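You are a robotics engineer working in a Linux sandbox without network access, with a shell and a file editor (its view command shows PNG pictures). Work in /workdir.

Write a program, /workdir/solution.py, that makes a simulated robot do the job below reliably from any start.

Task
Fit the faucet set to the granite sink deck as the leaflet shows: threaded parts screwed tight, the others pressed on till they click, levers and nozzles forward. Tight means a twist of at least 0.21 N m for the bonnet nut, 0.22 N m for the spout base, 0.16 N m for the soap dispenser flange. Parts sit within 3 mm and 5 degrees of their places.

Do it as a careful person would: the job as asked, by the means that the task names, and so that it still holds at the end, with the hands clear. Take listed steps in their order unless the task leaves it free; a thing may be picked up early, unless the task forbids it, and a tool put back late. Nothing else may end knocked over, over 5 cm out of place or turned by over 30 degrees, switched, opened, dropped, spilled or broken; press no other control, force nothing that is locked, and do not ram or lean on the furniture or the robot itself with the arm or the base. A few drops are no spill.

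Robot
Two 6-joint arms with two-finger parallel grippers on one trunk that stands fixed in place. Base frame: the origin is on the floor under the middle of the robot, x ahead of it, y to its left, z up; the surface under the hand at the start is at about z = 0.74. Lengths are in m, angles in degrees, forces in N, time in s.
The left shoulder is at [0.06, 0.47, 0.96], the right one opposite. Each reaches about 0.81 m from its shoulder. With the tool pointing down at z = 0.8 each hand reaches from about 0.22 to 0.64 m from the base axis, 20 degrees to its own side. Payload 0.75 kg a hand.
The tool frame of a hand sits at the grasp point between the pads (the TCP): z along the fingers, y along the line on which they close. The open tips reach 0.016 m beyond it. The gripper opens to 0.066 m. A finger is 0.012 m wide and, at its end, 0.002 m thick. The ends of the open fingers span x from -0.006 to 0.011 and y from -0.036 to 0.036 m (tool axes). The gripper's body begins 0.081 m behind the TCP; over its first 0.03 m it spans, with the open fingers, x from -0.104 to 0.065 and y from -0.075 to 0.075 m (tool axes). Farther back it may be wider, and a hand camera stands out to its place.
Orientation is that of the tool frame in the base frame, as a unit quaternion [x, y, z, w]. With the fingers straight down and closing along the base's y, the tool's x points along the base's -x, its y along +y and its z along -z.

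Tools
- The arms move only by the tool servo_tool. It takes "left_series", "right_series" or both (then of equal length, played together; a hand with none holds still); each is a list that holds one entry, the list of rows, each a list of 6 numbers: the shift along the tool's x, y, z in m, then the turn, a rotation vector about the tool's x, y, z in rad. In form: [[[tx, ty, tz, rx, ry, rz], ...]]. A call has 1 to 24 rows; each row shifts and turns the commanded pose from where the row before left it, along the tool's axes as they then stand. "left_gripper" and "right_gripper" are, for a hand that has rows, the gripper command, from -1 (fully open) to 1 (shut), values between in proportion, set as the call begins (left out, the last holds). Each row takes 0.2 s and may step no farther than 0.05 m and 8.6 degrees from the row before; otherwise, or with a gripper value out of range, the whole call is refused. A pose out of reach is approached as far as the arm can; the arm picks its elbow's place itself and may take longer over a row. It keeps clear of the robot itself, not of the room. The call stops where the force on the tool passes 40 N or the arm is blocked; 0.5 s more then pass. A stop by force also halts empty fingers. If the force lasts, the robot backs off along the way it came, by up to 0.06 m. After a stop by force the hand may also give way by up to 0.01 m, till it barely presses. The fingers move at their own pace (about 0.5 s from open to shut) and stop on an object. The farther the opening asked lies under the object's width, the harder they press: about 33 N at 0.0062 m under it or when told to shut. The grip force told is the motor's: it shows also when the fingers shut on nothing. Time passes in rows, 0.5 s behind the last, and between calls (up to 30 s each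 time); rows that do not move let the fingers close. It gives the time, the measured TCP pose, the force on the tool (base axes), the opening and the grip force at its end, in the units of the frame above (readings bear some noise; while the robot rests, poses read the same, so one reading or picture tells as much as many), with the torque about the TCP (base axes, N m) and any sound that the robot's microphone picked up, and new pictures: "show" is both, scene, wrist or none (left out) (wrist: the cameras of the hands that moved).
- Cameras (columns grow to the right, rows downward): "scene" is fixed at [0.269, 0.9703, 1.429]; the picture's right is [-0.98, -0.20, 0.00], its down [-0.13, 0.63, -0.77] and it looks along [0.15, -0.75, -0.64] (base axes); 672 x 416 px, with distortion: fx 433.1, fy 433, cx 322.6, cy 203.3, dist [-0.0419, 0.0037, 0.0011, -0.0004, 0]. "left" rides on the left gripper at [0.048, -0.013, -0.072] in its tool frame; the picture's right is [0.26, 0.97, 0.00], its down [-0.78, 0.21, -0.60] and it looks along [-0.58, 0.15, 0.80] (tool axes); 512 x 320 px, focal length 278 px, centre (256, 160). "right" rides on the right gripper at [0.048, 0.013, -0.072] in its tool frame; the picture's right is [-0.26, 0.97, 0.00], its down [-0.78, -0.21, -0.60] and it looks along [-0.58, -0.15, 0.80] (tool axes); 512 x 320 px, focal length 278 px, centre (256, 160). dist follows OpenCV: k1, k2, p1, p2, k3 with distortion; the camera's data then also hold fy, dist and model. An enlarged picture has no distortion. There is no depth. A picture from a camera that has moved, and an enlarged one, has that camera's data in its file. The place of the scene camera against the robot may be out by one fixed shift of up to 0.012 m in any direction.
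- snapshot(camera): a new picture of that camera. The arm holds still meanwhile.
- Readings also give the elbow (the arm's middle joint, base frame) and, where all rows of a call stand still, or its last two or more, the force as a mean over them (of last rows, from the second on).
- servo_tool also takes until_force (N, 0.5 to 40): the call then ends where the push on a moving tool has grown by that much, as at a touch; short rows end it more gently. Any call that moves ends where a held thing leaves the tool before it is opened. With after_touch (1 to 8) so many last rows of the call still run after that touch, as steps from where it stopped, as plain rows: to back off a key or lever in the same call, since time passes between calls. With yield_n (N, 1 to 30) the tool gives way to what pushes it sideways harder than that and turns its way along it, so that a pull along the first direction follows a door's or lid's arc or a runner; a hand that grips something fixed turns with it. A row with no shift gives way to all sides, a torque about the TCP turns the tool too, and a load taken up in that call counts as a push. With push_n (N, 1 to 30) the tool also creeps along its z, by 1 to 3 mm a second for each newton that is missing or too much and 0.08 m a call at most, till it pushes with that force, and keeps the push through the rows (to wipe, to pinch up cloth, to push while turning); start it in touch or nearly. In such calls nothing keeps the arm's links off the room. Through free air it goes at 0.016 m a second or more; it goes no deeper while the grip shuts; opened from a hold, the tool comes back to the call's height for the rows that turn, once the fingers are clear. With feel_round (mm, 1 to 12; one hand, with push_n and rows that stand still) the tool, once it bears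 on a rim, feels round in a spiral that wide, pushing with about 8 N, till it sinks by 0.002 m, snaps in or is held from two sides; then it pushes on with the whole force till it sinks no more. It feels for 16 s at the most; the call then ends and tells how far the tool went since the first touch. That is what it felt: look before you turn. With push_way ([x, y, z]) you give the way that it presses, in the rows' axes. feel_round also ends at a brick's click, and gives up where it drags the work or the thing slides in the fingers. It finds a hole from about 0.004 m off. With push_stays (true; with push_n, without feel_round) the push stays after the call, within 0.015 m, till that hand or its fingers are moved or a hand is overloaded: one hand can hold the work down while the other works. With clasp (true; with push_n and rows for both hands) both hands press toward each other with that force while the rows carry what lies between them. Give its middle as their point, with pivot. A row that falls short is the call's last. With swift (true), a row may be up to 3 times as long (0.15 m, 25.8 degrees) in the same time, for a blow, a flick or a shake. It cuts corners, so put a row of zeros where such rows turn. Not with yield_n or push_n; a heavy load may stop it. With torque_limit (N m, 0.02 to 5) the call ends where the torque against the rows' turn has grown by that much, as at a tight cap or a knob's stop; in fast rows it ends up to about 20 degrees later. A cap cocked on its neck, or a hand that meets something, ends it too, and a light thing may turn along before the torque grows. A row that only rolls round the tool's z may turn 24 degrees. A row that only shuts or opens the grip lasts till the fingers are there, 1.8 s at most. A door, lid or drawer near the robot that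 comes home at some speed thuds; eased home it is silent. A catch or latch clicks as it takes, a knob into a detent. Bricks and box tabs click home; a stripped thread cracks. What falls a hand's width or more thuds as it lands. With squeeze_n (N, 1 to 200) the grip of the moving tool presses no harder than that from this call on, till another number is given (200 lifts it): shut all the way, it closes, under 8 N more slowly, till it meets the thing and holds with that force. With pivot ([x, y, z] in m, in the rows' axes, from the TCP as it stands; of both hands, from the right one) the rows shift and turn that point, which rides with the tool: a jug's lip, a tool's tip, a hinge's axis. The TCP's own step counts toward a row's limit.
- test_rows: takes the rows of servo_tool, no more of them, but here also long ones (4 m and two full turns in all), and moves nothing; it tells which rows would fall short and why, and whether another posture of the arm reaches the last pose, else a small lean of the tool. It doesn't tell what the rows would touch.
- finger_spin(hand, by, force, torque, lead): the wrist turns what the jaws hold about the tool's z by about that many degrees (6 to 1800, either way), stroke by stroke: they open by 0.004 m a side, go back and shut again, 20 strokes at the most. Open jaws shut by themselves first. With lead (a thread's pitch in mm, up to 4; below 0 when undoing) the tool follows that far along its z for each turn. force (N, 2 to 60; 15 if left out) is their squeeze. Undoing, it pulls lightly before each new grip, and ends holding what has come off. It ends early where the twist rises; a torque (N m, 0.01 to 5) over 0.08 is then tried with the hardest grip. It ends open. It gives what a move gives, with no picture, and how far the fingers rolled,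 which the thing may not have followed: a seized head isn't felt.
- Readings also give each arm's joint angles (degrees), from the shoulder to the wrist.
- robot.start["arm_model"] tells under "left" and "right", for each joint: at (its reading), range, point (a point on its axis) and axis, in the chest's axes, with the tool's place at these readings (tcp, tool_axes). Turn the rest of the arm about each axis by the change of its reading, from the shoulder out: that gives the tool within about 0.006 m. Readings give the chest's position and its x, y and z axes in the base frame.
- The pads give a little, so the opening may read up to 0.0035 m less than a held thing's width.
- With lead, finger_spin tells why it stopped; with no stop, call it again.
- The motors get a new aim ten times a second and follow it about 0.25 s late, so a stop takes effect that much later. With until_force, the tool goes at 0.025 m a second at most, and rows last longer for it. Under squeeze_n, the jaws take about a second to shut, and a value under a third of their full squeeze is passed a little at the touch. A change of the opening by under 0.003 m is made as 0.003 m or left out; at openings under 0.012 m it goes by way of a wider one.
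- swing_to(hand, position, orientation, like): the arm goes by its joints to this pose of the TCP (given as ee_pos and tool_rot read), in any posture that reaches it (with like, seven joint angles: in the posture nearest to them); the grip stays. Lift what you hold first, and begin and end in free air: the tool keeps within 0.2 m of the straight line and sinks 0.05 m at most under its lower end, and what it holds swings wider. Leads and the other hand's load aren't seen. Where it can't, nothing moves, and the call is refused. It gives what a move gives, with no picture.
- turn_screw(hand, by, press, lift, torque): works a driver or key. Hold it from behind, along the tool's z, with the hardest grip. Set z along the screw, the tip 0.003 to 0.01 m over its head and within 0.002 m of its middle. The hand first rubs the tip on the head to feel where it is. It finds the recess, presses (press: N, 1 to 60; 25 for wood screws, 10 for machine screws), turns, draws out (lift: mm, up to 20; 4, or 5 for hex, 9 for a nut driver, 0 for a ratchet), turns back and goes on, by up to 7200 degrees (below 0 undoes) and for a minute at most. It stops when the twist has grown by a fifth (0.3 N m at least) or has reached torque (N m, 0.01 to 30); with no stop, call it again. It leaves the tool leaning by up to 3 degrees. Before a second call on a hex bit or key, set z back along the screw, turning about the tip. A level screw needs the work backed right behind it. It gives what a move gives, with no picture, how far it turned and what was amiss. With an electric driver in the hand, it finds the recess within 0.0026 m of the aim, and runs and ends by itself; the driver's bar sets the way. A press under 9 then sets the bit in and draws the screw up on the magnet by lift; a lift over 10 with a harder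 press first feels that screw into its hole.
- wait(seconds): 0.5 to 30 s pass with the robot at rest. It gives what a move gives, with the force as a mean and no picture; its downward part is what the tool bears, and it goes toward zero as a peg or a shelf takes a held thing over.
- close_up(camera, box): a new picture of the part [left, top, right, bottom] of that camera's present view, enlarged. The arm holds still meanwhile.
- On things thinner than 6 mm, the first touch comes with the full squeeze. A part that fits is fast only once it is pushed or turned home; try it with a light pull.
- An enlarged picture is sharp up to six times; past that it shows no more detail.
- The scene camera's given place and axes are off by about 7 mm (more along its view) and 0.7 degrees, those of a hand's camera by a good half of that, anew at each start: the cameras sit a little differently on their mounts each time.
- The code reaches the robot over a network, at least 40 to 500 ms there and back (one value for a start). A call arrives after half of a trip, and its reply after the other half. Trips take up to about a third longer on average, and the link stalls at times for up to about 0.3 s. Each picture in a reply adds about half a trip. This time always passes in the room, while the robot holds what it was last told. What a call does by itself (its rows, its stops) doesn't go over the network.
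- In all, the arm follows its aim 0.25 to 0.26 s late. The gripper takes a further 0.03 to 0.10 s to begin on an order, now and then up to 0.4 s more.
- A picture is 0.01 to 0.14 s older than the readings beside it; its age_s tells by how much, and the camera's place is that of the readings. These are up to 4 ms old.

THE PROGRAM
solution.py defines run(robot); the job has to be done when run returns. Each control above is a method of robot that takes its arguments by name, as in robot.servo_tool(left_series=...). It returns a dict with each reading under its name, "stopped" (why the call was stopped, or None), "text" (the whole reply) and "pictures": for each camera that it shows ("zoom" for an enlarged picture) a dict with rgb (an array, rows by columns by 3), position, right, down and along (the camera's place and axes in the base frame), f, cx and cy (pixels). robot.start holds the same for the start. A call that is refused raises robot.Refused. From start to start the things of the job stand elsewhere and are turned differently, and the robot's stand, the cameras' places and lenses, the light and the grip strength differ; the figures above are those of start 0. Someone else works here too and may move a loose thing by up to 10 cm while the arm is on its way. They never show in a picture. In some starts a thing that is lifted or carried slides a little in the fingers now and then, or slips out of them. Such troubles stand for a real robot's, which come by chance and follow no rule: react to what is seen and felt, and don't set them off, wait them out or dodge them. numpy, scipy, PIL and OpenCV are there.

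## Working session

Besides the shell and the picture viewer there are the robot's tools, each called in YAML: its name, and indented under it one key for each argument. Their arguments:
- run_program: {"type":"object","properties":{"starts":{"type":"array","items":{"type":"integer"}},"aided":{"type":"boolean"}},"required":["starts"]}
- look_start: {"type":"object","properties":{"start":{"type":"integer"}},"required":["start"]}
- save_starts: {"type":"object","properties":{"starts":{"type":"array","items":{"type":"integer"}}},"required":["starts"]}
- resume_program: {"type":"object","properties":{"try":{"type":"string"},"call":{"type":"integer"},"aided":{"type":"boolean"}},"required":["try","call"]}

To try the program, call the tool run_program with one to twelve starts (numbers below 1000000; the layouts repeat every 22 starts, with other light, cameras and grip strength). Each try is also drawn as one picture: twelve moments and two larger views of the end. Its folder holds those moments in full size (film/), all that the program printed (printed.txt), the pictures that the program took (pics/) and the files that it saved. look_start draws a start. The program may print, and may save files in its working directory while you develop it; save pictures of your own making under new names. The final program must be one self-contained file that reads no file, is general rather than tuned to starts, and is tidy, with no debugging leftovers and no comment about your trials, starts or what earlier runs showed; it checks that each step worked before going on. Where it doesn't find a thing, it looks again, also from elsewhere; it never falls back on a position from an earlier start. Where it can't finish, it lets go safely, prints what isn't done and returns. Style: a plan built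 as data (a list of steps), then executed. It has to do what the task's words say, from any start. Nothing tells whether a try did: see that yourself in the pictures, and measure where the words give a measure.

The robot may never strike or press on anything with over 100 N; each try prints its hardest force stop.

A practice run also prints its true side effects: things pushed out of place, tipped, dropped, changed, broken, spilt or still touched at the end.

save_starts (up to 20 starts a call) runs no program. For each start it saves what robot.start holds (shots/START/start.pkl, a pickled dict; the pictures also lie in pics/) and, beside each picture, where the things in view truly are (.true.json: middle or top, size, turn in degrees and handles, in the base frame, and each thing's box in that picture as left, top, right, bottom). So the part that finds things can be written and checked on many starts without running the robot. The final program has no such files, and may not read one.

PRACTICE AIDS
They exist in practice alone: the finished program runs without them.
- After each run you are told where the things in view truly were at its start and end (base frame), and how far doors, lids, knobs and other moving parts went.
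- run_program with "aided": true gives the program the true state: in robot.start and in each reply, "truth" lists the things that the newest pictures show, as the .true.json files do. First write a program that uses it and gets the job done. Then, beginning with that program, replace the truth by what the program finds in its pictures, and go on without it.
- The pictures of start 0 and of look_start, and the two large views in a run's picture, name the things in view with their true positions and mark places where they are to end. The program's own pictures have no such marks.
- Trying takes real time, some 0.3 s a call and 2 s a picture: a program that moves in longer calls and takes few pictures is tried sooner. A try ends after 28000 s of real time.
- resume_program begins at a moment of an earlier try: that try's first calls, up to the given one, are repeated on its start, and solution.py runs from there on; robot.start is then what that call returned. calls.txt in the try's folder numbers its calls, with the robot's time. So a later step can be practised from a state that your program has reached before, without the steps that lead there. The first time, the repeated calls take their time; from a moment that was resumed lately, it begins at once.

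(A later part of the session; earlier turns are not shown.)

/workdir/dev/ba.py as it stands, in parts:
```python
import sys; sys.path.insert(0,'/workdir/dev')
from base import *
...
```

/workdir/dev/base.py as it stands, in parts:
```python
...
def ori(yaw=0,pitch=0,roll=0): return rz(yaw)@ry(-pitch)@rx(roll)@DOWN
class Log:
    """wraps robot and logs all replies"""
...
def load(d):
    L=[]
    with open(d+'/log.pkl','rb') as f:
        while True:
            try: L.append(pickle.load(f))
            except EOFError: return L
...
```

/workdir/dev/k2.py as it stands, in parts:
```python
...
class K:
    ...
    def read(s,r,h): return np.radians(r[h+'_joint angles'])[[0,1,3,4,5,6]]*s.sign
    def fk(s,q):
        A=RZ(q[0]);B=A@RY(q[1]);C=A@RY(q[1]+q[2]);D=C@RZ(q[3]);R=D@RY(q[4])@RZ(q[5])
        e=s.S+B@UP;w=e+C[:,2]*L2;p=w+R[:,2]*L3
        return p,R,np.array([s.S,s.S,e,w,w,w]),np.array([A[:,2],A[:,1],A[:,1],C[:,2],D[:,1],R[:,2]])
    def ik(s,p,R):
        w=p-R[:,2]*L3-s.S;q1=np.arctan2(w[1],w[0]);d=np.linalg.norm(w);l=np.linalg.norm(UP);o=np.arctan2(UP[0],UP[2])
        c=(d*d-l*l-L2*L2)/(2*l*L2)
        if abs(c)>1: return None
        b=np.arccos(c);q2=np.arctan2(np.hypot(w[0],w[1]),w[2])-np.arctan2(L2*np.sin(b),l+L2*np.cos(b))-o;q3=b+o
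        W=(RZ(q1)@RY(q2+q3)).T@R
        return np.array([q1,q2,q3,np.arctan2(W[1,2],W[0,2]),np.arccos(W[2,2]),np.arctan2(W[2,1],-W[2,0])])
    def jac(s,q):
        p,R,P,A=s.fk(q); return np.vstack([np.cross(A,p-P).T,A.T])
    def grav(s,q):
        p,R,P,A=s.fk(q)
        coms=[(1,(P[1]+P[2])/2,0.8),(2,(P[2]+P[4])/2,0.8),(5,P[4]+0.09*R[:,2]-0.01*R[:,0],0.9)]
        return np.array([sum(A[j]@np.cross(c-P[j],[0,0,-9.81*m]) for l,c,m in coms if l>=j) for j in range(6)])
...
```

```bash
cd /workdir; cat > tmp/a.py <<'E'
import sys; sys.path.insert(0,'dev')
from k2 import *
for s in (1,2,3):
  N=[d for n,t,d in load(f'runs/007_start{s}') if n=='note']
  for H in('left','right'):
    k=K(H);lag=[];g=[];tau=[];mv=[];fe=[];prev=None
    for h,qa,qc,r in N:
        if h!=H: continue
        p=np.array(r[h+'_ee_pos']);R=Rot.from_quat(r[h+'_tool_rot']).as_matrix();q=k.ik(p,R);fe.append(q-k.read(r,h))
        lag.append(np.degrees(qc-q));g.append(k.grav(q));tau.append(k.jac(q).T@np.r_[r[h+'_mean force'] if h+'_mean force' in r else r[h+'_wrist_force'],r[h+'_torque']]);mv.append(np.degrees(q-prev) if prev is not None else q*0);prev=q
    lag,g,tau,mv=map(np.array,(lag,g,tau,mv))
    print(s,H,'ik-read',np.degrees(np.mean(fe,0)).round(2),np.degrees(np.std(fe,0)).round(2))
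    for j in range(6):
        A=np.c_[tau[:,j],g[:,j],np.ones(len(g))];x=np.linalg.lstsq(A,lag[:,j],rcond=None)[0]
        m=np.abs(mv[:,j])>1.;B=np.c_[np.sign(mv[:,j]),g[:,j],np.ones(len(g)),np.sign(mv[:,j])*np.abs(g[:,j])][m];y=np.linalg.lstsq(B,lag[m,j],rcond=None)[0]
        print('  j',j,x.round(3),np.std(A@x-lag[:,j]).round(3),'| moving',y.round(3),np.std(B@y-lag[m,j]).round(3),'g',g[:,j].min().round(1),g[:,j].max().round(1))
    if s==1 and H=='left': print(np.c_[lag,mv][:26].round(2))
E
python3 tmp/a.py
```

```text
1 left ik-read [-0.01 -0.01  0.01  0.03 -0.02 -0.06] [0.04 0.05 0.07 0.08 0.07 0.07]
  j 0 [-0.004  0.    -0.039] 0.147 | moving [ 0.119  0.    -0.059  0.   ] 0.128 g 0.0 0.0
  j 1 [ 0.178 -0.138 -0.528] 0.676 | moving [-0.201 -0.14  -0.397  0.167] 0.151 g 2.4 8.9
  j 2 [-0.115 -0.16   0.328] 0.318 | moving [-0.652 -0.316  0.908  0.247] 0.391 g 3.4 4.3
  j 3 [-0.245 -0.552 -0.02 ] 0.187 | moving [ 0.167 -0.314  0.05  -0.138] 0.193 g -0.5 0.3
  j 4 [-0.033 -0.383 -0.001] 0.268 | moving [ 0.185 -0.592  0.044 -0.071] 0.263 g -0.3 0.5
  j 5 [ -1.348 -20.834  -0.031] 0.232 | moving [  0.228 -31.568  -0.002 -27.637] 0.196 g -0.0 0.0
[[  -0.25   -0.06   -0.76    0.12   -0.3    -0.25   -0.     -0.      0.     -0.      0.     -0.  ]
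 [  -0.04   -1.24   -0.14    0.39   -0.15   -0.41   16.02   -3.91   13.55    8.46  -11.06  -48.35]
 [   0.08   -1.26   -0.18    0.36    0.29   -0.4     0.41   -0.62    0.74    0.9     0.27    0.06]
 [  -0.08   -1.37   -0.44    0.16    0.36   -0.3     0.81   -0.77    0.07   -0.96    1.36   -0.  ]
 [  -0.15   -1.29   -0.45    0.17   -0.      0.18   -0.01   -0.31   -0.07   -0.      0.2     0.29]
 [   0.14   -1.5    -0.75   -0.01   -0.22   -0.06    0.01   -0.61   -0.27    0.07   -0.04    0.37]
 [  -0.21   -0.26   -1.03    0.24    0.02    0.2   -33.94   28.09  -26.02   27.72  -13.23    1.29]
 [  -0.03   -0.54   -0.17    0.4    -0.39   -0.23    2.27    1.06   -0.06   -1.39   -3.55    0.84]
 [   0.13   -1.97   -0.16    0.08   -0.34   -0.09   -0.03   -0.04   -0.83    0.15   -2.32   -0.37]
 [   0.09   -1.91   -0.3     0.47    0.26    0.15    0.07   -0.05   -0.01   -0.04   -0.06   -0.05]
 [  -0.14   -1.71   -0.31    0.41   -0.27    0.25   -0.02    0.02   -0.14    0.59   -0.11    0.45]
 [   0.15   -2.27    0.05   -0.3     0.02    0.47   12.66   -3.52    2.17  -55.1    -0.79  119.69]
 [  -0.37   -2.35    0.09    0.11   -0.03   -0.1    -0.66   -1.25    0.21   -1.53    0.62    2.4 ]
 [  -0.18   -1.92   -0.11   -0.22   -0.2     0.26   -2.16   -0.12    1.66   -0.39   -1.78    1.44]
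 [  -0.07   -1.55   -0.42   -0.08    0.08   -0.35   -0.04   -0.1     0.21   -1.03   -0.35    0.35]
 [   0.02   -1.47   -0.85   -0.3     0.21   -0.09    0.14   -0.02   -0.06   -0.5     0.41    0.15]
 [  -0.07   -0.13   -0.9    -0.12    0.28   -0.13  -23.6     0.48   -7.81   23.99   28.37 -133.39]
 [   0.19   -0.46   -0.45    0.16   -0.34    0.07    0.04    0.22   -0.76    2.25   -4.78   -0.53]
 [   0.1    -2.11   -0.06    0.07    0.23   -0.22    0.12   -0.07    0.01   -1.47    1.5    -0.01]
 [   0.1    -1.72    0.     -0.11   -0.39    0.23    0.2    -0.02    0.05   -0.35   -0.29    0.6 ]
 [  -0.     -1.94   -0.1    -0.07   -0.01    0.16    0.07    0.01    0.14   -0.15    0.13    0.09]
 [  -0.13   -1.78   -0.25    0.12   -0.11    0.14   -1.88   -7.65   12.65   20.42  -13.82   25.49]
 [   0.06   -2.04   -1.02    0.36    0.42   -0.24    1.64   -1.57   -2.19    1.24    5.59   -2.02]
 [  -0.32   -1.3    -0.7     0.21   -0.08   -0.12   -1.12   -0.04   -1.33   -1.06   -0.34    1.15]
 [  -0.06   -1.3    -0.54    0.16   -0.12   -0.03   -0.38    0.08   -0.22   -0.46   -0.15   -0.65]
 [  -0.04   -1.56   -0.79    0.24    0.02   -0.02   -0.01   -0.08   -0.07    0.8    -0.17   -0.05]]
1 right ik-read [ 0.    0.01  0.   -0.02 -0.02  0.05] [0.04 0.05 0.05 0.08 0.06 0.08]
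  j 0 [-0.167  0.    -0.037] 0.169 | moving [ 0.176  0.    -0.016  0.   ] 0.136 g 0.0 0.0
  j 1 [-0.457 -0.169 -0.145] 0.637 | moving [ 0.308 -0.194  0.051  0.118] 0.184 g 3.3 6.9
  j 2 [-0.18  -0.038 -0.125] 0.24 | moving [ 1.023  0.05  -0.362 -0.169] 0.218 g 3.4 4.2
  j 3 [-0.018 -0.583  0.035] 0.199 | moving [ 0.158 -0.524  0.009  0.005] 0.177 g -0.4 0.6
  j 4 [ 0.011 -0.765 -0.033] 0.303 | moving [ 0.358 -0.469 -0.112 -0.662] 0.234 g -0.2 0.4
  j 5 [-3.043 -0.021  0.011] 0.272 | moving [  0.306  -2.439  -0.029 -16.644] 0.241 g -0.0 0.0
2 left ik-read [ 0.    0.    0.01  0.02 -0.03 -0.07] [0.04 0.05 0.06 0.06 0.07 0.07]
  j 0 [-0.31   0.     0.008] 0.204 | moving [0.163 0.    0.016 0.   ] 0.132 g 0.0 0.0
  j 1 [-0.072 -0.016 -0.943] 0.797 | moving [ 0.817 -0.176  0.183  0.041] 0.316 g 2.4 8.9
  j 2 [-0.182 -0.31   0.719] 0.391 | moving [ 1.07   0.041 -0.668 -0.149] 0.437 g 3.4 4.3
  j 3 [ 0.025 -0.601 -0.162] 0.201 | moving [ 0.076 -0.52  -0.127  0.116] 0.157 g -0.5 0.3
  j 4 [-0.009 -0.239 -0.029] 0.307 | moving [ 0.045 -0.089  0.036  0.695] 0.305 g -0.3 0.5
  j 5 [ -2.613 -24.735   0.082] 0.327 | moving [  0.26    8.936   0.046 -21.764] 0.247 g -0.0 0.0
2 right ik-read [ 0.    0.    0.02 -0.03 -0.04  0.06] [0.04 0.05 0.06 0.07 0.07 0.08]
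  j 0 [-0.171  0.     0.021] 0.229 | moving [0.226 0.    0.056 0.   ] 0.159 g 0.0 0.0
  j 1 [-0.457 -0.085 -0.565] 0.72 | moving [ 0.498 -0.147 -0.293  0.101] 0.148 g 3.4 6.9
  j 2 [-0.187 -0.073 -0.1  ] 0.246 | moving [-0.812 -0.274  0.749  0.315] 0.255 g 3.4 4.2
  j 3 [-0.063 -0.526  0.078] 0.205 | moving [ 0.042 -0.541  0.043  0.224] 0.173 g -0.4 0.6
  j 4 [ 0.019 -0.584  0.034] 0.245 | moving [ 0.059 -0.25   0.024  0.846] 0.206 g -0.2 0.4
  j 5 [-3.049  0.408  0.027] 0.308 | moving [  0.339 -12.993  -0.    -16.683] 0.236 g -0.0 0.0
3 left ik-read [ 0.   -0.    0.01  0.03 -0.03 -0.07] [0.04 0.05 0.08 0.08 0.08 0.09]
  j 0 [-0.107  0.     0.   ] 0.159 | moving [0.074 0.    0.02  0.   ] 0.174 g 0.0 0.0
  j 1 [ 0.149 -0.07  -0.776] 0.691 | moving [ 0.672 -0.198  0.186  0.056] 0.189 g 2.4 8.9
  j 2 [-0.134 -0.276  0.638] 0.301 | moving [-0.283 -0.035 -0.268  0.182] 0.245 g 3.4 4.3
  j 3 [-0.355 -0.56  -0.107] 0.185 | moving [ 0.118 -0.431 -0.099 -0.035] 0.178 g -0.5 0.3
  j 4 [-0.026 -0.152 -0.041] 0.296 | moving [ 0.188 -0.253 -0.015 -0.071] 0.26 g -0.3 0.5
  j 5 [ -4.089 -10.644   0.045] 0.237 | moving [  0.15  -10.972   0.099 -12.14 ] 0.246 g -0.0 0.0
3 right ik-read [ 0.    0.01  0.   -0.02 -0.02  0.05] [0.04 0.05 0.06 0.07 0.07 0.08]
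  j 0 [-0.101  0.     0.001] 0.177 | moving [0.175 0.    0.052 0.   ] 0.16 g 0.0 0.0
  j 1 [-0.38  -0.176 -0.123] 0.593 | moving [ 0.45  -0.203  0.146  0.063] 0.124 g 3.3 6.9
  j 2 [-0.179 -0.21   0.502] 0.217 | moving [-0.858 -0.055 -0.021  0.33 ] 0.188 g 3.4 4.2
  j 3 [-0.113 -0.69   0.083] 0.209 | moving [ 0.054 -0.476  0.055  0.476] 0.138 g -0.4 0.6
  j 4 [-0.022 -0.486 -0.025] 0.28 | moving [ 0.239 -0.62  -0.048 -0.585] 0.22 g -0.2 0.4
  j 5 [-0.312  0.783  0.044] 0.272 | moving [  0.231  -5.128   0.037 -13.514] 0.238 g -0.0 0.0
```

```bash
cd /workdir; cat > solution.py <<'E'
import sys; sys.path.insert(0,'/workdir/dev')
from k2 import *
def run(robot):
    robot=Log(robot); out=open('out.txt','w')
    robot.swing_to(hand='right',position=[0.3,-0.5,1.1],orientation=[0,1,0,0])
    h='left';k=K(h)
    def rd(r): return k.ik(np.array(r[h+'_ee_pos']),Rot.from_quat(r[h+'_tool_rot']).as_matrix())
    def play(qs,rest=2):
        P=[k.fk(q)[:2] for q in qs]
        rows=[np.r_[a[1].T@(b[0]-a[0]),Rot.from_matrix(a[1].T@b[1]).as_rotvec()].tolist() for a,b in zip(P,P[1:])]+[[0.]*6]*rest
        return robot.servo_tool(left_series=[rows])
    def rep(tag,r,qt,qc):
        q=rd(r);print(tag,'err mm',((k.fk(q)[0]-k.fk(qt)[0])*1e3).round(1),'q err',np.degrees(q-qt).round(2),'lag',np.degrees(qc-q).round(2),r[h+'_wrist_force'],file=out);return q
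    for p,R in(([.5,-.05,.93],ori(-50,40)),([.4,.2,.88],ori(-30,5))):
        p=np.array(p);qt=k.ik(p,R);r=robot.swing_to(hand=h,position=list(p+[0,0,.04]),orientation=list(Rot.from_matrix(R).as_quat()))
        qc=k.ik(p+[0,0,.04],R);play(list(np.linspace(qc,qt,4)));qc=qt.copy()
        up=k.ik(p+[0,0,.02],R)-qt;back=np.sign(up)*np.maximum(np.abs(up),np.radians([.8,2,1.2,1,1,1]));back[0]=np.radians(.8)
        print('up',np.degrees(up),file=out)
        for n in (3,10):
          for i in range(5):
            q=rd(r) if i else qt
            qn=qc+(qt-q)
            r=play([qc,(qc+qn+back)/2,qn+back,qn+back,qn+back]+[qn+back*(1-t)**2 for t in np.linspace(0,1,n+1)[1:]]);qc=qn;rep(f'reapproach {n}',r,qt,qc)
        r=robot.wait(seconds=2);rep('wait',r,qt,qc)
        r=robot.wait(seconds=5);rep('wait',r,qt,qc)
        for d in([.002,0,0],[0,-.002,0],[-.001,.001,0]):
          q2=k.ik(p+d,R)
          for i in range(6):
            qn=qc+(q2-rd(r));r=play([qc,(qc+qn)/2,qn]);qc=qn;rep(f'integ {d}',r,q2,qc)
        for i in range(5):
            qn=qc+(qt-rd(r)) if i else qc
            amp=np.radians([.6,1.6,.9,.6,.6,.6])*np.sign(back)
            r=play([qc]+[qn+amp*(1-t)*np.cos(np.pi*(j//2)) for j,t in enumerate(np.linspace(0,1,20))]);qc=qn;rep('dither',r,qt,qc)
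E
```

```text
(no output)
```

run_program:
  starts: [2]

```text
start 2: the program ran to its end; ended at 202 s after 75 calls; force stops 0; side effects: none; picture: runs/008_start2/film.png
truly, at the start (base frame, m): granite sink deck middle [0.553, 0.005, 0.791], turned -90.0 degrees; red faucet cartridge middle [0.579, -0.278, 0.796], turned -90.0 degrees; handle escutcheon middle [0.337, 0.239, 0.758], turned -99.0 degrees; blue faucet cartridge middle [0.579, -0.334, 0.796], turned -90.0 degrees; handle escutcheon middle [0.435, -0.134, 0.758], turned 49.0 degrees; spout gasket middle [0.462, -0.306, 0.787], turned -90.0 degrees; soap pump middle [0.702, -0.457, 0.748], turned -132.0 degrees; side sprayer middle [0.324, 0.335, 0.754], turned 92.0 degrees; bonnet nut middle [0.381, 0.08, 0.748], turned -111.0 degrees; hot lever handle middle [0.519, 0.503, 0.756], turned -163.0 degrees; red index button middle [0.523, -0.278, 0.779], turned -90.0 degrees; bonnet nut middle [0.34, -0.136, 0.748], turned 109.0 degrees; cold lever handle middle [0.37, -0.415, 0.756], turned 0.0 degrees; blue index button middle [0.523, -0.334, 0.779], turned -90.0 degrees; spout base middle [0.44, 0.186, 0.76], turned -17.0 degrees; gooseneck spout middle [0.557, 0.34, 0.848], turned -91.0 degrees
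truly, at the end (base frame, m): granite sink deck middle [0.553, 0.005, 0.791], turned -90.0 degrees; red faucet cartridge middle [0.579, -0.278, 0.796], turned -90.0 degrees; handle escutcheon middle [0.337, 0.239, 0.758], turned -99.0 degrees; blue faucet cartridge middle [0.579, -0.334, 0.796], turned -90.0 degrees; handle escutcheon middle [0.435, -0.134, 0.758], turned 49.0 degrees; spout gasket middle [0.462, -0.306, 0.787], turned -90.0 degrees; soap pump middle [0.702, -0.457, 0.748], turned -132.0 degrees; side sprayer middle [0.324, 0.335, 0.754], turned 92.0 degrees; bonnet nut middle [0.381, 0.08, 0.748], turned -111.0 degrees; hot lever handle middle [0.519, 0.503, 0.756], turned -163.0 degrees; red index button middle [0.523, -0.278, 0.779], turned -90.0 degrees; bonnet nut middle [0.34, -0.136, 0.748], turned 109.0 degrees; cold lever handle middle [0.37, -0.415, 0.756], turned 0.0 degrees; blue index button middle [0.523, -0.334, 0.779], turned -90.0 degrees; spout base middle [0.44, 0.186, 0.76], turned -17.0 degrees; gooseneck spout middle [0.557, 0.34, 0.848], turned -91.0 degrees
```

```bash
cd /workdir; cat $(ls -d runs/* | tail -1)/out.txt
```

```text
up [ 0.     -0.6906 -2.5657  0.0166  3.2562 -0.0228]
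reapproach 3 err mm [ -0.6   2.7 -11.1] q err [ 0.13  0.66  0.34 -0.09  0.31  0.1 ] lag [-0.13 -0.66 -0.34  0.09 -0.31 -0.1 ] [-7.1, 8.3, -0.9]
reapproach 3 err mm [-0.3 -1.5 -4.8] q err [-0.16  0.67 -0.46  0.28  0.1  -0.38] lag [ 0.03 -1.34  0.12 -0.19 -0.4   0.29] [4.3, -4.9, 2.0]
reapproach 3 err mm [ 0.6  1.9 -4. ] q err [ 0.1   0.02  0.64  0.23 -0.44 -0.05] lag [-0.07 -1.36 -0.53 -0.43  0.04  0.34] [5.4, -5.6, 2.7]
reapproach 3 err mm [ 0.3 -0.7 10. ] q err [ 0.   -0.75 -0.16 -0.11  0.05  0.07] lag [-0.07 -0.6  -0.37 -0.32 -0.01  0.27] [-0.2, -0.2, 1.5]
reapproach 3 err mm [-0.7 -1.1  1.8] q err [-0.15 -0.05 -0.2   0.21  0.12 -0.4 ] lag [ 0.08 -0.56 -0.16 -0.53 -0.14  0.67] [0.4, -0.8, 3.0]
reapproach 10 err mm [0.5 0.8 2.2] q err [ 0.17 -0.08 -0.34 -0.49  0.56  0.38] lag [-0.24 -0.53 -0.03  0.17 -0.57 -0.11] [1.8, -2.7, 3.2]
reapproach 10 err mm [-0.4 -2.4  1.3] q err [-0.3   0.06 -0.14  0.77 -0.43 -0.79] lag [ 0.06 -0.58  0.11 -0.59 -0.14  0.68] [2.6, -1.5, 3.2]
reapproach 10 err mm [ 0.7  1.5 -0.9] q err [ 0.21  0.11 -0.19 -0.44  0.49  0.24] lag [-0.15 -0.69  0.3  -0.15 -0.63  0.43] [-1.4, 1.1, 2.0]
reapproach 10 err mm [-1.1  0.3 -5.1] q err [-0.03  0.13  0.63 -0.12 -0.5   0.22] lag [-0.12 -0.82 -0.33 -0.03 -0.13  0.22] [3.7, -3.2, 1.6]
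reapproach 10 err mm [ 0.8 -0.5  1.9] q err [-0.01  0.13 -0.58  0.18  0.39 -0.13] lag [-0.11 -0.95  0.25 -0.21 -0.52  0.35] [3.0, -3.8, 2.8]
wait err mm [ 0.5 -0.4  0.8] q err [ 0.01  0.15 -0.44  0.01  0.31  0.13] lag [-0.13 -0.97  0.11 -0.04 -0.44  0.09] [1.2, -1.2, 2.8]
wait err mm [-0.1 -0.5 -0.5] q err [-0.07  0.24 -0.43  0.19  0.38 -0.09] lag [-0.05 -1.05  0.09 -0.22 -0.51  0.31] [0.5, 0.0, 0.5]
integ [0.002, 0, 0] err mm [-2.2 -0.7 -0.1] q err [-0.2  -0.14  0.21  0.12  0.09 -0.07] lag [ 0.15 -0.91 -0.11 -0.34 -0.61  0.38] [-9.9, 9.8, -1.3]
integ [0.002, 0, 0] err mm [-1.1 -0.2  1.5] q err [ 0.02 -0.23  0.16 -0.5   0.06  0.4 ] lag [ 0.13 -0.68 -0.27  0.16 -0.66 -0.02] [-4.3, 3.2, 0.5]
integ [0.002, 0, 0] err mm [1.9 0.4 1.2] q err [ 0.13 -0.02 -0.03  0.05 -0.3   0.02] lag [ 0.   -0.66 -0.24  0.11 -0.36 -0.04] [-2.0, 2.3, 0.9]
integ [0.002, 0, 0] err mm [1.7 0.6 0.4] q err [ 0.07 -0.    0.03  0.35 -0.29 -0.08] lag [-0.07 -0.66 -0.27 -0.24 -0.07  0.05] [-1.0, 2.8, 0.9]
integ [0.002, 0, 0] err mm [ 0.4  0.8 -0.7] q err [ 0.02  0.06 -0.06  0.23  0.19 -0.29] lag [-0.1  -0.72 -0.21 -0.47 -0.27  0.33] [-5.0, 6.5, 0.4]
integ [0.002, 0, 0] err mm [-1.4 -0.2 -0.9] q err [-0.09  0.08 -0.13 -0.04  0.43 -0.05] lag [-0.   -0.79 -0.08 -0.43 -0.7   0.38] [-4.7, 6.8, -0.4]
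integ [0, -0.002, 0] err mm [ 0.7  0.2 -0.2] q err [ 0.08  0.08 -0.11 -0.13  0.02  0.11] lag [-0.08 -0.88  0.03 -0.3  -0.72  0.27] [0.4, 0.7, 1.2]
integ [0, -0.002, 0] err mm [ 0.2 -0.6 -0.2] q err [-0.02  0.08 -0.04  0.01 -0.18 -0.01] lag [-0.06 -0.95  0.07 -0.32 -0.53  0.28] [3.4, -4.1, 2.6]
integ [0, -0.002, 0] err mm [-0.4  0.2 -3.6] q err [-0.03  0.12  0.42  0.05 -0.4  -0.08] lag [-0.04 -1.07 -0.34 -0.37 -0.13  0.36] [4.8, -5.4, 1.9]
integ [0, -0.002, 0] err mm [-0.9  0.2 -2.3] q err [-0.04  0.05  0.25 -0.06 -0.05  0.07] lag [-0.   -1.12 -0.59 -0.31 -0.08  0.29] [-7.3, 8.1, -2.2]
integ [0, -0.002, 0] err mm [-0.6 -0.2  0.1] q err [-0.04  0.09 -0.3  -0.05  0.45  0.06] lag [ 0.04 -1.22 -0.29 -0.26 -0.53  0.23] [-8.3, 8.9, -2.0]
integ [0, -0.002, 0] err mm [ 0.3 -1.5  1.6] q err [-0.02  0.09 -0.34 -0.21 -0.09  0.1 ] lag [ 0.06 -1.31  0.05 -0.05 -0.44  0.12] [4.2, -5.4, 2.0]
integ [-0.001, 0.001, 0] err mm [ -0.3  -0.2 -10.5] q err [ 0.02  0.93 -0.01 -0.27 -0.18  0.3 ] lag [ 0.04 -2.24  0.06  0.22 -0.26 -0.18] [3.1, -3.2, -1.6]
integ [-0.001, 0.001, 0] err mm [ 0.4  1.7 -9.1] q err [ 0.06  0.7   0.07  0.3   0.14 -0.28] lag [-0.02 -2.94 -0.01 -0.08 -0.4   0.1 ] [11.3, -12.4, -0.9]
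integ [-0.001, 0.001, 0] err mm [-0.4  1.3 -5.5] q err [0.03 0.36 0.08 0.1  0.28 0.11] lag [-0.05 -3.3  -0.09 -0.17 -0.68 -0.01] [5.5, -6.2, -2.6]
integ [-0.001, 0.001, 0] err mm [ 0.3 -0.2  3.8] q err [ 0.04 -0.42  0.3  -0.17 -0.44  0.2 ] lag [-0.09 -2.87 -0.38 -0.   -0.24 -0.21] [8.1, -11.0, -1.3]
integ [-0.001, 0.001, 0] err mm [-0.   0.1  4. ] q err [-0.02 -0.43  0.19  0.12 -0.14 -0.01] lag [-0.07 -2.44 -0.57 -0.13 -0.11 -0.2 ] [-0.3, 0.4, -3.1]
integ [-0.001, 0.001, 0] err mm [-0.7 -0.2  4.7] q err [ 0.03 -0.47  0.09 -0.42  0.08  0.15] lag [-0.1  -1.98 -0.66  0.3  -0.19 -0.35] [-1.9, 1.3, -2.9]
dither err mm [-0.9 -0.1 11.1] q err [-0.02 -1.01  0.03 -0.2   0.31 -0.24] lag [-0.06 -1.82  0.12  0.09 -0.75  0.02] [4.8, -5.6, 0.8]
dither err mm [-0.2 -2.3  4.2] q err [-0.22 -0.27  0.06  0.42 -0.64 -0.31] lag [ 0.16 -1.55  0.06 -0.33 -0.11  0.33] [5.6, -6.5, 1.4]
dither err mm [-1.3  0.5 -2.7] q err [-0.04  0.18 -0.08 -0.08  0.52  0.03] lag [ 0.2  -1.73  0.14 -0.25 -0.63  0.3 ] [2.2, -3.7, 0.7]
dither err mm [ 1.9  2.9 -4.1] q err [ 0.32  0.03  0.65 -0.19 -0.49  0.49] lag [-0.12 -1.76 -0.52 -0.07 -0.14 -0.19] [0.1, 1.3, -1.8]
dither err mm [-1.2 -1.6  7.6] q err [-0.18 -0.47 -0.4   0.06  0.42 -0.3 ] lag [ 0.06 -1.29 -0.12 -0.13 -0.56  0.11] [-1.1, 1.0, -0.4]
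up [ 0.     -1.7173 -1.6115 -0.0331  3.3285  0.0621]
reapproach 3 err mm [-0.9  2.1  0. ] q err [ 0.18 -0.06  0.07 -0.09  0.48  0.27] lag [-0.18  0.06 -0.07  0.09 -0.48 -0.27] [1.6, -0.5, 3.6]
reapproach 3 err mm [-0.5  0.  -3.7] q err [-0.05  0.29  0.35  0.04 -0.61 -0.04] lag [-0.12 -0.23 -0.42  0.05  0.12 -0.24] [-2.9, 2.5, 0.4]
reapproach 3 err mm [ 0.1 -0.6  0.4] q err [-0.02  0.03 -0.13 -0.1   0.08  0.08] lag [-0.11 -0.25 -0.28  0.15  0.04 -0.32] [2.0, -1.6, 2.4]
reapproach 3 err mm [-0.6 -0.4  1.4] q err [ 0.01 -0.14 -0.09 -0.26  0.27 -0.28] lag [-0.11 -0.11 -0.2   0.41 -0.23 -0.04] [0.5, -0.1, 3.2]
reapproach 3 err mm [ 1.9  0.4 -0.6] q err [ 0.1   0.18 -0.15  0.26 -0.17  0.01] lag [-0.21 -0.3  -0.05  0.15 -0.06 -0.06] [1.0, 0.2, 2.7]
reapproach 10 err mm [1.4 0.4 0.7] q err [ 0.15  0.09 -0.3   0.01  0.23  0.2 ] lag [-0.27 -0.2   0.1   0.4  -0.46 -0.24] [0.3, 1.0, 2.4]
reapproach 10 err mm [-0.3  0.4 -1.4] q err [-0.04  0.09  0.16  0.16 -0.17 -0.08] lag [-0.22 -0.29 -0.06  0.24 -0.29 -0.16] [0.1, 0.0, 2.0]
reapproach 10 err mm [ 0.9 -1.7  0.4] q err [-0.15  0.02 -0.08  0.14 -0.37 -0.18] lag [-0.07 -0.31  0.02  0.1   0.08  0.03] [1.8, 0.0, 3.2]
reapproach 10 err mm [-1.   0.6  0.1] q err [ 0.03 -0.01 -0.02 -0.15  0.38  0.16] lag [-0.1  -0.3   0.05  0.24 -0.3  -0.13] [-0.7, 0.7, 2.8]
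reapproach 10 err mm [1.5 0.6 0.7] q err [ 0.19 -0.06 -0.05 -0.   -0.13  0.12] lag [-0.29 -0.24  0.09  0.25 -0.17 -0.26] [1.3, -0.9, 2.3]
wait err mm [ 0.9  0.6 -0.3] q err [ 0.11  0.04  0.01  0.08 -0.13  0.  ] lag [-0.21 -0.34  0.04  0.17 -0.17 -0.14] [1.5, 0.0, 3.2]
wait err mm [ 0.3  1.1 -1.7] q err [ 0.08  0.12  0.18  0.15 -0.22 -0.07] lag [-0.18 -0.42 -0.13  0.09 -0.07 -0.07] [0.3, 0.3, 2.0]
integ [0.002, 0, 0] err mm [-1.8  1.1 -1.7] q err [-0.1  -0.15  0.6   0.17 -0.38 -0.26] lag [-0.08 -0.27 -0.73 -0.08  0.31  0.19] [-5.5, 4.7, -0.9]
integ [0.002, 0, 0] err mm [-0.8 -0.1 -0.8] q err [-0.14  0.02  0.14  0.17 -0.08 -0.3 ] lag [ 0.06 -0.29 -0.87 -0.26  0.39  0.49] [-5.6, 4.7, -0.1]
integ [0.002, 0, 0] err mm [-1.  -0.6 -0.7] q err [-0.06  0.1  -0.02 -0.23  0.11  0.58] lag [ 0.12 -0.39 -0.85 -0.03  0.28 -0.09] [-2.6, 1.8, 1.1]
integ [0.002, 0, 0] err mm [1.4 0.7 0.2] q err [ 0.13  0.13 -0.25  0.15  0.2  -0.12] lag [-0.01 -0.52 -0.6  -0.18  0.09  0.03] [-5.7, 5.0, -0.6]
integ [0.002, 0, 0] err mm [1.  0.  0.4] q err [ 0.11  0.08 -0.22 -0.09  0.12 -0.26] lag [-0.13 -0.6  -0.38 -0.09 -0.03  0.29] [-1.1, 0.7, 0.8]
integ [0.002, 0, 0] err mm [0.8 0.  0.3] q err [ 0.1   0.06 -0.17 -0.1   0.08 -0.02] lag [-0.23 -0.67 -0.21  0.01 -0.11  0.31] [-3.3, 2.5, 1.2]
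integ [0, -0.002, 0] err mm [-0.3 -1.8  0.1] q err [-0.22  0.15 -0.27  0.02  0.14  0.29] lag [-0.01 -0.82  0.05 -0.01 -0.25  0.02] [2.2, -2.0, 1.6]
integ [0, -0.002, 0] err mm [-1.9 -1.  -1.8] q err [-0.18  0.13  0.18 -0.2  -0.12  0.22] lag [ 0.17 -0.95 -0.12  0.19 -0.14 -0.2 ] [3.1, -3.3, 0.9]
integ [0, -0.002, 0] err mm [-0.1  0.8 -2.1] q err [ 0.16  0.2   0.13 -0.22 -0.14  0.21] lag [ 0.01 -1.14 -0.25  0.41  0.   -0.41] [1.0, -2.5, 0.1]
integ [0, -0.002, 0] err mm [ 0.5  1.6 -2.1] q err [ 0.1   0.16  0.21  0.28 -0.24 -0.11] lag [-0.09 -1.3  -0.46  0.13  0.24 -0.3 ] [2.1, -1.1, 0.3]
integ [0, -0.002, 0] err mm [ 0.1  1.  -1.8] q err [ 0.    0.14  0.17  0.29 -0.18 -0.21] lag [-0.09 -1.44 -0.63 -0.15  0.43 -0.08] [0.0, 0.0, -2.0]
integ [0, -0.002, 0] err mm [-1.   0.2 -1.7] q err [-0.15  0.13  0.15  0.24 -0.05 -0.23] lag [ 0.06 -1.57 -0.78 -0.39  0.48  0.15] [-2.6, 2.9, -3.1]
integ [-0.001, 0.001, 0] err mm [ 0.5 -2.1 -1.2] q err [-0.03  0.52 -0.59 -0.39  0.31  0.23] lag [ 0.09 -2.09 -0.19  0.    0.17 -0.08] [4.4, -4.8, -1.2]
integ [-0.001, 0.001, 0] err mm [ 1.6  0.2 -0.9] q err [ 0.11  0.36 -0.39  0.11  0.21 -0.37] lag [-0.02 -2.46  0.2  -0.11 -0.04  0.29] [7.2, -5.3, -0.6]
integ [-0.001, 0.001, 0] err mm [-0.6  1.   0.4] q err [ 0.07 -0.14  0.13 -0.04  0.14  0.14] lag [-0.09 -2.31  0.07 -0.07 -0.19  0.15] [7.8, -5.7, -1.1]
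integ [-0.001, 0.001, 0] err mm [-1.   0.8  0.6] q err [ 0.01 -0.19  0.17 -0.03  0.16  0.08] lag [-0.1  -2.12 -0.09 -0.04 -0.35  0.08] [4.5, -2.9, -2.1]
integ [-0.001, 0.001, 0] err mm [-1.5  0.6  1.1] q err [-0.05 -0.28  0.2  -0.03  0.22  0.13] lag [-0.05 -1.84 -0.29 -0.   -0.56 -0.05] [0.3, 1.5, -3.0]
integ [-0.001, 0.001, 0] err mm [-0.2 -1.4  1.8] q err [-0.22 -0.28  0.08  0.15 -0.23 -0.25] lag [ 0.17 -1.56 -0.37 -0.15 -0.33  0.2 ] [0.2, -0.5, -0.8]
dither err mm [ 1.4 -2.7  5.9] q err [-0.22 -0.78  0.05  0.17 -0.58 -0.23] lag [ 0.19 -1.29  0.03 -0.17 -0.12  0.2 ] [2.5, -1.7, 0.6]
dither err mm [0.3 0.  1.2] q err [ 0.09 -0.16  0.01 -0.17 -0.02  0.12] lag [ 0.1  -1.13  0.02  0.   -0.11  0.08] [-0.1, 0.2, -0.1]
dither err mm [-1.1  2.3 -2.2] q err [ 0.23  0.07  0.35 -0.21  0.03  0.27] lag [-0.13 -1.19 -0.33  0.21 -0.14 -0.19] [-4.0, 3.7, -1.5]
dither err mm [-0.5 -0.7  1. ] q err [-0.1  -0.01 -0.21 -0.03  0.35  0.07] lag [-0.02 -1.18 -0.11  0.24 -0.49 -0.26] [1.0, -1.1, 0.5]
dither err mm [-0.3  0.  -2. ] q err [-0.08  0.05  0.38  0.16 -0.6  -0.24] lag [ 0.06 -1.23 -0.49  0.08  0.11 -0.03] [1.3, -1.5, 0.0]
```

```bash
cd /workdir; cat > solution.py <<'E'
import sys; sys.path.insert(0,'/workdir/dev')
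from k2 import *
def run(robot):
    robot=Log(robot); out=open('out.txt','w')
    robot.swing_to(hand='right',position=[0.3,-0.5,1.1],orientation=[0,1,0,0])
    h='left';k=K(h)
    def rd(r): return k.ik(np.array(r[h+'_ee_pos']),Rot.from_quat(r[h+'_tool_rot']).as_matrix())
    def rep(tag,r):
        q=rd(r);print(tag,r['time_s'],((np.array(r[h+'_ee_pos'])-p)*1e3).round(1),np.degrees(q-qt).round(2),np.degrees(k.read(r,h)-qt).round(1),r[h+'_wrist_force'],file=out);return q
    p=np.array([.45,.05,.93]);R=ori(-50,20);qt=k.ik(p,R)
    rep('swing',robot.swing_to(hand=h,position=list(p),orientation=list(Rot.from_matrix(R).as_quat())))
    def rows(ds): return [[[*map(float,R.T@d),0,0,0] for d in ds]]
    Z=np.zeros(3);U=np.array([0,0,1.])
    for i in range(8): rep('zero',robot.servo_tool(left_series=rows([Z]*2)))
    for i in range(6): rep('cycle',robot.servo_tool(left_series=rows([U*.02,U*.02,Z,Z]+[-U*.005]*6+[-U*.002]*5+[Z]*2)))
    for i in range(5): rep('zero',robot.servo_tool(left_series=rows([Z]*2)))
    for i in range(4): rep('wait',robot.wait(seconds=2))
    for i in range(2): rep('wait',robot.wait(seconds=10))
    for i in range(4): rep('snap',robot.servo_tool(left_series=rows([Z]),show='wrist'))
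    for i in range(16): rep('down1',robot.servo_tool(left_series=rows([-U*.002])))
E
```

```text
(no output)
```

run_program:
  starts: [2]

```text
start 2: the program ran to its end; ended at 97 s after 47 calls; force stops 0; side effects: none; picture: runs/009_start2/film.png
truly, at the start (base frame, m): granite sink deck middle [0.553, 0.005, 0.791], turned -90.0 degrees; red faucet cartridge middle [0.579, -0.278, 0.796], turned -90.0 degrees; handle escutcheon middle [0.337, 0.239, 0.758], turned -99.0 degrees; blue faucet cartridge middle [0.579, -0.334, 0.796], turned -90.0 degrees; handle escutcheon middle [0.435, -0.134, 0.758], turned 49.0 degrees; spout gasket middle [0.462, -0.306, 0.787], turned -90.0 degrees; soap pump middle [0.702, -0.457, 0.748], turned -132.0 degrees; side sprayer middle [0.324, 0.335, 0.754], turned 92.0 degrees; bonnet nut middle [0.381, 0.08, 0.748], turned -111.0 degrees; hot lever handle middle [0.519, 0.503, 0.756], turned -163.0 degrees; red index button middle [0.523, -0.278, 0.779], turned -90.0 degrees; bonnet nut middle [0.34, -0.136, 0.748], turned 109.0 degrees; cold lever handle middle [0.37, -0.415, 0.756], turned 0.0 degrees; blue index button middle [0.523, -0.334, 0.779], turned -90.0 degrees; spout base middle [0.44, 0.186, 0.76], turned -17.0 degrees; gooseneck spout middle [0.557, 0.34, 0.848], turned -91.0 degrees
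truly, at the end (base frame, m): granite sink deck middle [0.553, 0.005, 0.791], turned -90.0 degrees; red faucet cartridge middle [0.579, -0.278, 0.796], turned -90.0 degrees; handle escutcheon middle [0.337, 0.239, 0.758], turned -99.0 degrees; blue faucet cartridge middle [0.579, -0.334, 0.796], turned -90.0 degrees; handle escutcheon middle [0.435, -0.134, 0.758], turned 49.0 degrees; spout gasket middle [0.462, -0.306, 0.787], turned -90.0 degrees; soap pump middle [0.702, -0.457, 0.748], turned -132.0 degrees; side sprayer middle [0.324, 0.335, 0.754], turned 92.0 degrees; bonnet nut middle [0.381, 0.08, 0.748], turned -111.0 degrees; hot lever handle middle [0.519, 0.503, 0.756], turned -163.0 degrees; bonnet nut middle [0.34, -0.136, 0.748], turned 109.0 degrees; cold lever handle middle [0.37, -0.415, 0.756], turned 0.0 degrees; spout base middle [0.44, 0.186, 0.76], turned -17.0 degrees; gooseneck spout middle [0.557, 0.34, 0.848], turned -91.0 degrees; soap dispenser flange middle [0.313, -0.307, 0.752], turned 62.0 degrees; soap pump head middle [0.308, 0.037, 0.751], turned -149.0 degrees
```

```bash
cd /workdir; cat $(ls -d runs/* | tail -1)/out.txt
```

```text
swing 3.4 [-1.5 -0.8 -3.3] [-0.19  0.4  -0.16  0.09  0.28 -0.53] [-0.2  0.3 -0.2  0.1  0.4 -0.5] [1.5, -2.1, 2.9]
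zero 4.6 [-1.8 -0.2 -4.7] [-0.2   0.36  0.16  0.2   0.04 -0.47] [-0.2  0.4  0.   0.1  0.2 -0.5] [0.8, -2.1, 3.2]
zero 5.8 [-1.8 -0.1 -5.2] [-0.18  0.44  0.11  0.14  0.13 -0.43] [-0.2  0.4  0.1  0.2  0.2 -0.5] [1.2, -1.4, 3.3]
zero 7.0 [-1.8  0.3 -5.3] [-0.15  0.38  0.23  0.13  0.07 -0.39] [-0.2  0.4  0.1  0.2  0.2 -0.5] [0.8, -1.0, 2.0]
zero 8.2 [-1.9  0.5 -5.7] [-0.18  0.45  0.14  0.24  0.23 -0.62] [-0.2  0.4  0.1  0.2  0.2 -0.5] [-0.3, -0.2, 1.6]
zero 9.4 [-1.8  0.6 -6.2] [-0.16  0.48  0.2   0.23  0.15 -0.6 ] [-0.2  0.4  0.2  0.2  0.2 -0.5] [0.5, -0.5, 2.7]
zero 10.7 [-1.8  0.7 -6.5] [-0.15  0.48  0.26  0.23  0.09 -0.59] [-0.2  0.5  0.2  0.2  0.2 -0.5] [-0.5, 0.5, 2.2]
zero 12.0 [-1.9  0.7 -6.7] [-0.16  0.47  0.31  0.23  0.05 -0.6 ] [-0.2  0.5  0.2  0.2  0.1 -0.5] [-0.4, 1.0, 2.4]
zero 13.2 [-1.9  0.8 -7. ] [-0.15  0.47  0.37  0.23 -0.01 -0.59] [-0.2  0.5  0.2  0.2  0.1 -0.4] [-0.3, 0.3, 1.7]
cycle 17.4 [-1.2  0.8 -6.8] [-0.08  0.56  0.18  0.17  0.09 -0.34] [-0.1  0.5  0.2  0.2  0.1 -0.4] [1.7, -1.9, 2.6]
cycle 21.5 [ 0.2  1.5 -6.5] [ 0.06  0.58  0.11  0.2   0.04 -0.36] [ 0.   0.5  0.1  0.2  0.1 -0.3] [1.9, -2.3, 2.4]
cycle 25.7 [ 0.   1.4 -6.1] [ 0.05  0.61 -0.05  0.15  0.28 -0.36] [ 0.   0.5  0.   0.2  0.2 -0.3] [1.8, -2.2, 2.4]
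cycle 29.9 [-0.5  1.8 -7. ] [ 0.04  0.52  0.28  0.16  0.03 -0.36] [ 0.   0.5  0.2  0.2  0.1 -0.3] [2.4, -2.3, 4.2]
cycle 34.0 [-1.3  1.4 -7.9] [-0.09  0.54  0.41  0.31 -0.07 -0.45] [-0.1  0.5  0.3  0.2  0.  -0.3] [2.9, -2.8, 2.6]
cycle 38.2 [-0.9  0.9 -7. ] [-0.11  0.55  0.24  0.36 -0.03 -0.44] [-0.1  0.5  0.2  0.2  0.1 -0.4] [1.4, -1.2, 3.1]
zero 39.4 [-1.1  1.  -7.4] [-0.1   0.61  0.19  0.32  0.08 -0.47] [-0.1  0.5  0.2  0.2  0.1 -0.4] [2.0, -2.3, 2.5]
zero 40.7 [-1.1  1.3 -7.8] [-0.08  0.58  0.32  0.31 -0.02 -0.44] [-0.1  0.6  0.3  0.2  0.  -0.4] [1.4, -1.0, 1.5]
zero 41.9 [-1.2  1.4 -8.2] [-0.08  0.57  0.41  0.31 -0.1  -0.44] [-0.1  0.6  0.3  0.2  0.  -0.4] [-0.1, 0.7, 1.7]
zero 43.1 [-1.4  1.2 -8.6] [-0.1   0.66  0.31  0.26  0.01 -0.44] [-0.1  0.6  0.3  0.2  0.  -0.4] [-1.2, 1.5, 1.7]
zero 44.2 [-1.4  1.3 -8.9] [-0.09  0.66  0.37  0.26 -0.05 -0.43] [-0.1  0.6  0.3  0.2  0.  -0.4] [-0.5, 0.2, 1.1]
wait 47.0 [-1.4  1.4 -9.3] [-0.08  0.66  0.45  0.25 -0.12 -0.42] [-0.1  0.6  0.4  0.2  0.  -0.4] [0.7, 1.7, 1.0]
wait 49.8 [-1.5  1.5 -9.7] [-0.07  0.72  0.4   0.2  -0.03 -0.38] [-0.1  0.7  0.4  0.2  0.  -0.4] [-0.6, 1.3, 0.7]
wait 52.5 [-1.4  1.4 -9.8] [-0.07  0.76  0.36  0.2  -0.03 -0.38] [-0.1  0.7  0.4  0.2 -0.1 -0.4] [-0.7, 0.9, 1.4]
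wait 55.3 [ -1.4   1.4 -10.2] [-0.07  0.78  0.4   0.2  -0.09 -0.38] [-0.1  0.7  0.4  0.2 -0.1 -0.4] [-1.5, 2.1, 1.1]
wait 66.1 [ -1.6   1.4 -11.4] [-0.06  0.88  0.44  0.15 -0.12 -0.36] [-0.1  0.8  0.4  0.2 -0.1 -0.3] [-0.6, 1.6, 0.4]
wait 76.9 [ -1.6   1.5 -12.3] [-0.08  1.    0.37  0.23 -0.03 -0.4 ] [-0.1  0.9  0.4  0.2 -0.1 -0.3] [-0.6, 0.6, 0.1]
snap 77.8 [ -1.6   1.5 -12.3] [-0.08  1.    0.37  0.23 -0.03 -0.4 ] [-0.1  0.9  0.4  0.2 -0.1 -0.3] [-1.0, 1.3, 0.4]
snap 79.0 [ -1.6   1.5 -12.4] [-0.08  1.01  0.38  0.23 -0.04 -0.4 ] [-0.1  0.9  0.4  0.2 -0.1 -0.3] [-0.5, 1.2, 0.4]
snap 80.1 [ -1.6   1.5 -12.5] [-0.08  1.01  0.39  0.23 -0.06 -0.4 ] [-0.1  0.9  0.4  0.2 -0.1 -0.3] [-0.8, 0.1, 0.3]
snap 81.2 [ -1.6   1.5 -12.5] [-0.08  1.01  0.39  0.23 -0.06 -0.4 ] [-0.1  0.9  0.4  0.2 -0.1 -0.3] [-0.6, 0.8, 0.5]
down1 82.3 [ -1.4   1.4 -12.5] [-0.05  0.96  0.51  0.14 -0.28 -0.33] [-0.1  0.9  0.5  0.2 -0.2 -0.3] [-1.1, 1.2, 1.4]
down1 83.3 [ -0.9   0.9 -12.2] [-0.08  0.96  0.5   0.25 -0.47 -0.41] [-0.1  0.9  0.5  0.2 -0.5 -0.3] [1.8, -1.8, 2.5]
down1 84.3 [ -0.3   0.1 -12.8] [-0.08  1.03  0.55  0.21 -0.87 -0.34] [-0.1  1.   0.6  0.2 -0.9 -0.3] [1.5, -1.4, 2.8]
down1 85.2 [ -0.6   0.7 -15.3] [-0.06  1.03  1.05  0.2  -1.36 -0.3 ] [-0.1  1.   1.1  0.2 -1.4 -0.3] [2.9, -1.7, 2.5]
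down1 86.3 [ -1.4   1.1 -17.4] [-0.09  0.97  1.58  0.2  -1.82 -0.33] [-0.1  1.   1.4  0.2 -1.6 -0.3] [1.5, -1.2, 2.2]
down1 87.4 [ -0.6   0.7 -17.5] [-0.08  1.08  1.42  0.25 -1.89 -0.33] [-0.1  1.   1.5  0.2 -1.9 -0.3] [1.3, -1.8, 3.0]
down1 88.3 [ -1.2   1.2 -19.1] [-0.07  1.07  1.73  0.19 -2.08 -0.3 ] [-0.1  1.1  1.7  0.2 -2.  -0.3] [-0.8, 1.5, 2.8]
down1 89.3 [ -0.9   0.6 -20.3] [-0.08  1.12  1.94  0.17 -2.59 -0.29] [-0.1  1.1  1.9  0.2 -2.5 -0.3] [1.3, -1.9, 3.3]
down1 90.3 [ -1.1   1.  -22.4] [-0.12  1.17  2.26  0.32 -2.93 -0.49] [-0.1  1.1  2.2  0.2 -2.9 -0.3] [1.1, -0.7, 3.5]
down1 91.3 [ -1.2   1.2 -24.1] [-0.11  1.22  2.5   0.32 -3.23 -0.48] [-0.1  1.1  2.5  0.2 -3.2 -0.3] [1.4, -1.1, 2.9]
down1 92.3 [ -1.2   1.5 -27. ] [-0.06  1.42  2.71  0.22 -3.52 -0.28] [-0.1  1.4  2.8  0.2 -3.6 -0.3] [1.1, -1.7, 2.9]
down1 93.4 [ -1.5   1.6 -29. ] [-0.1   1.42  3.13  0.28 -4.04 -0.33] [-0.1  1.4  3.1  0.2 -4.  -0.3] [1.2, -1.6, 3.0]
down1 94.4 [ -1.2   1.6 -30. ] [-0.07  1.52  3.15  0.27 -4.16 -0.3 ] [-0.1  1.5  3.2  0.2 -4.2 -0.3] [1.1, -1.6, 1.9]
down1 95.3 [ -1.4   1.6 -32.5] [-0.09  1.65  3.42  0.27 -4.57 -0.31] [-0.1  1.6  3.4  0.2 -4.6 -0.3] [0.7, -2.0, 3.8]
down1 96.3 [ -1.2   1.8 -33.8] [-0.06  1.73  3.54  0.25 -4.76 -0.27] [-0.1  1.7  3.5  0.2 -4.7 -0.3] [0.8, -1.4, 2.7]
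down1 97.2 [ -1.7   2.2 -35.9] [-0.07  1.74  3.95  0.25 -5.18 -0.27] [-0.1  1.7  3.8  0.2 -5.1 -0.3] [1.8, -1.1, 2.9]
```

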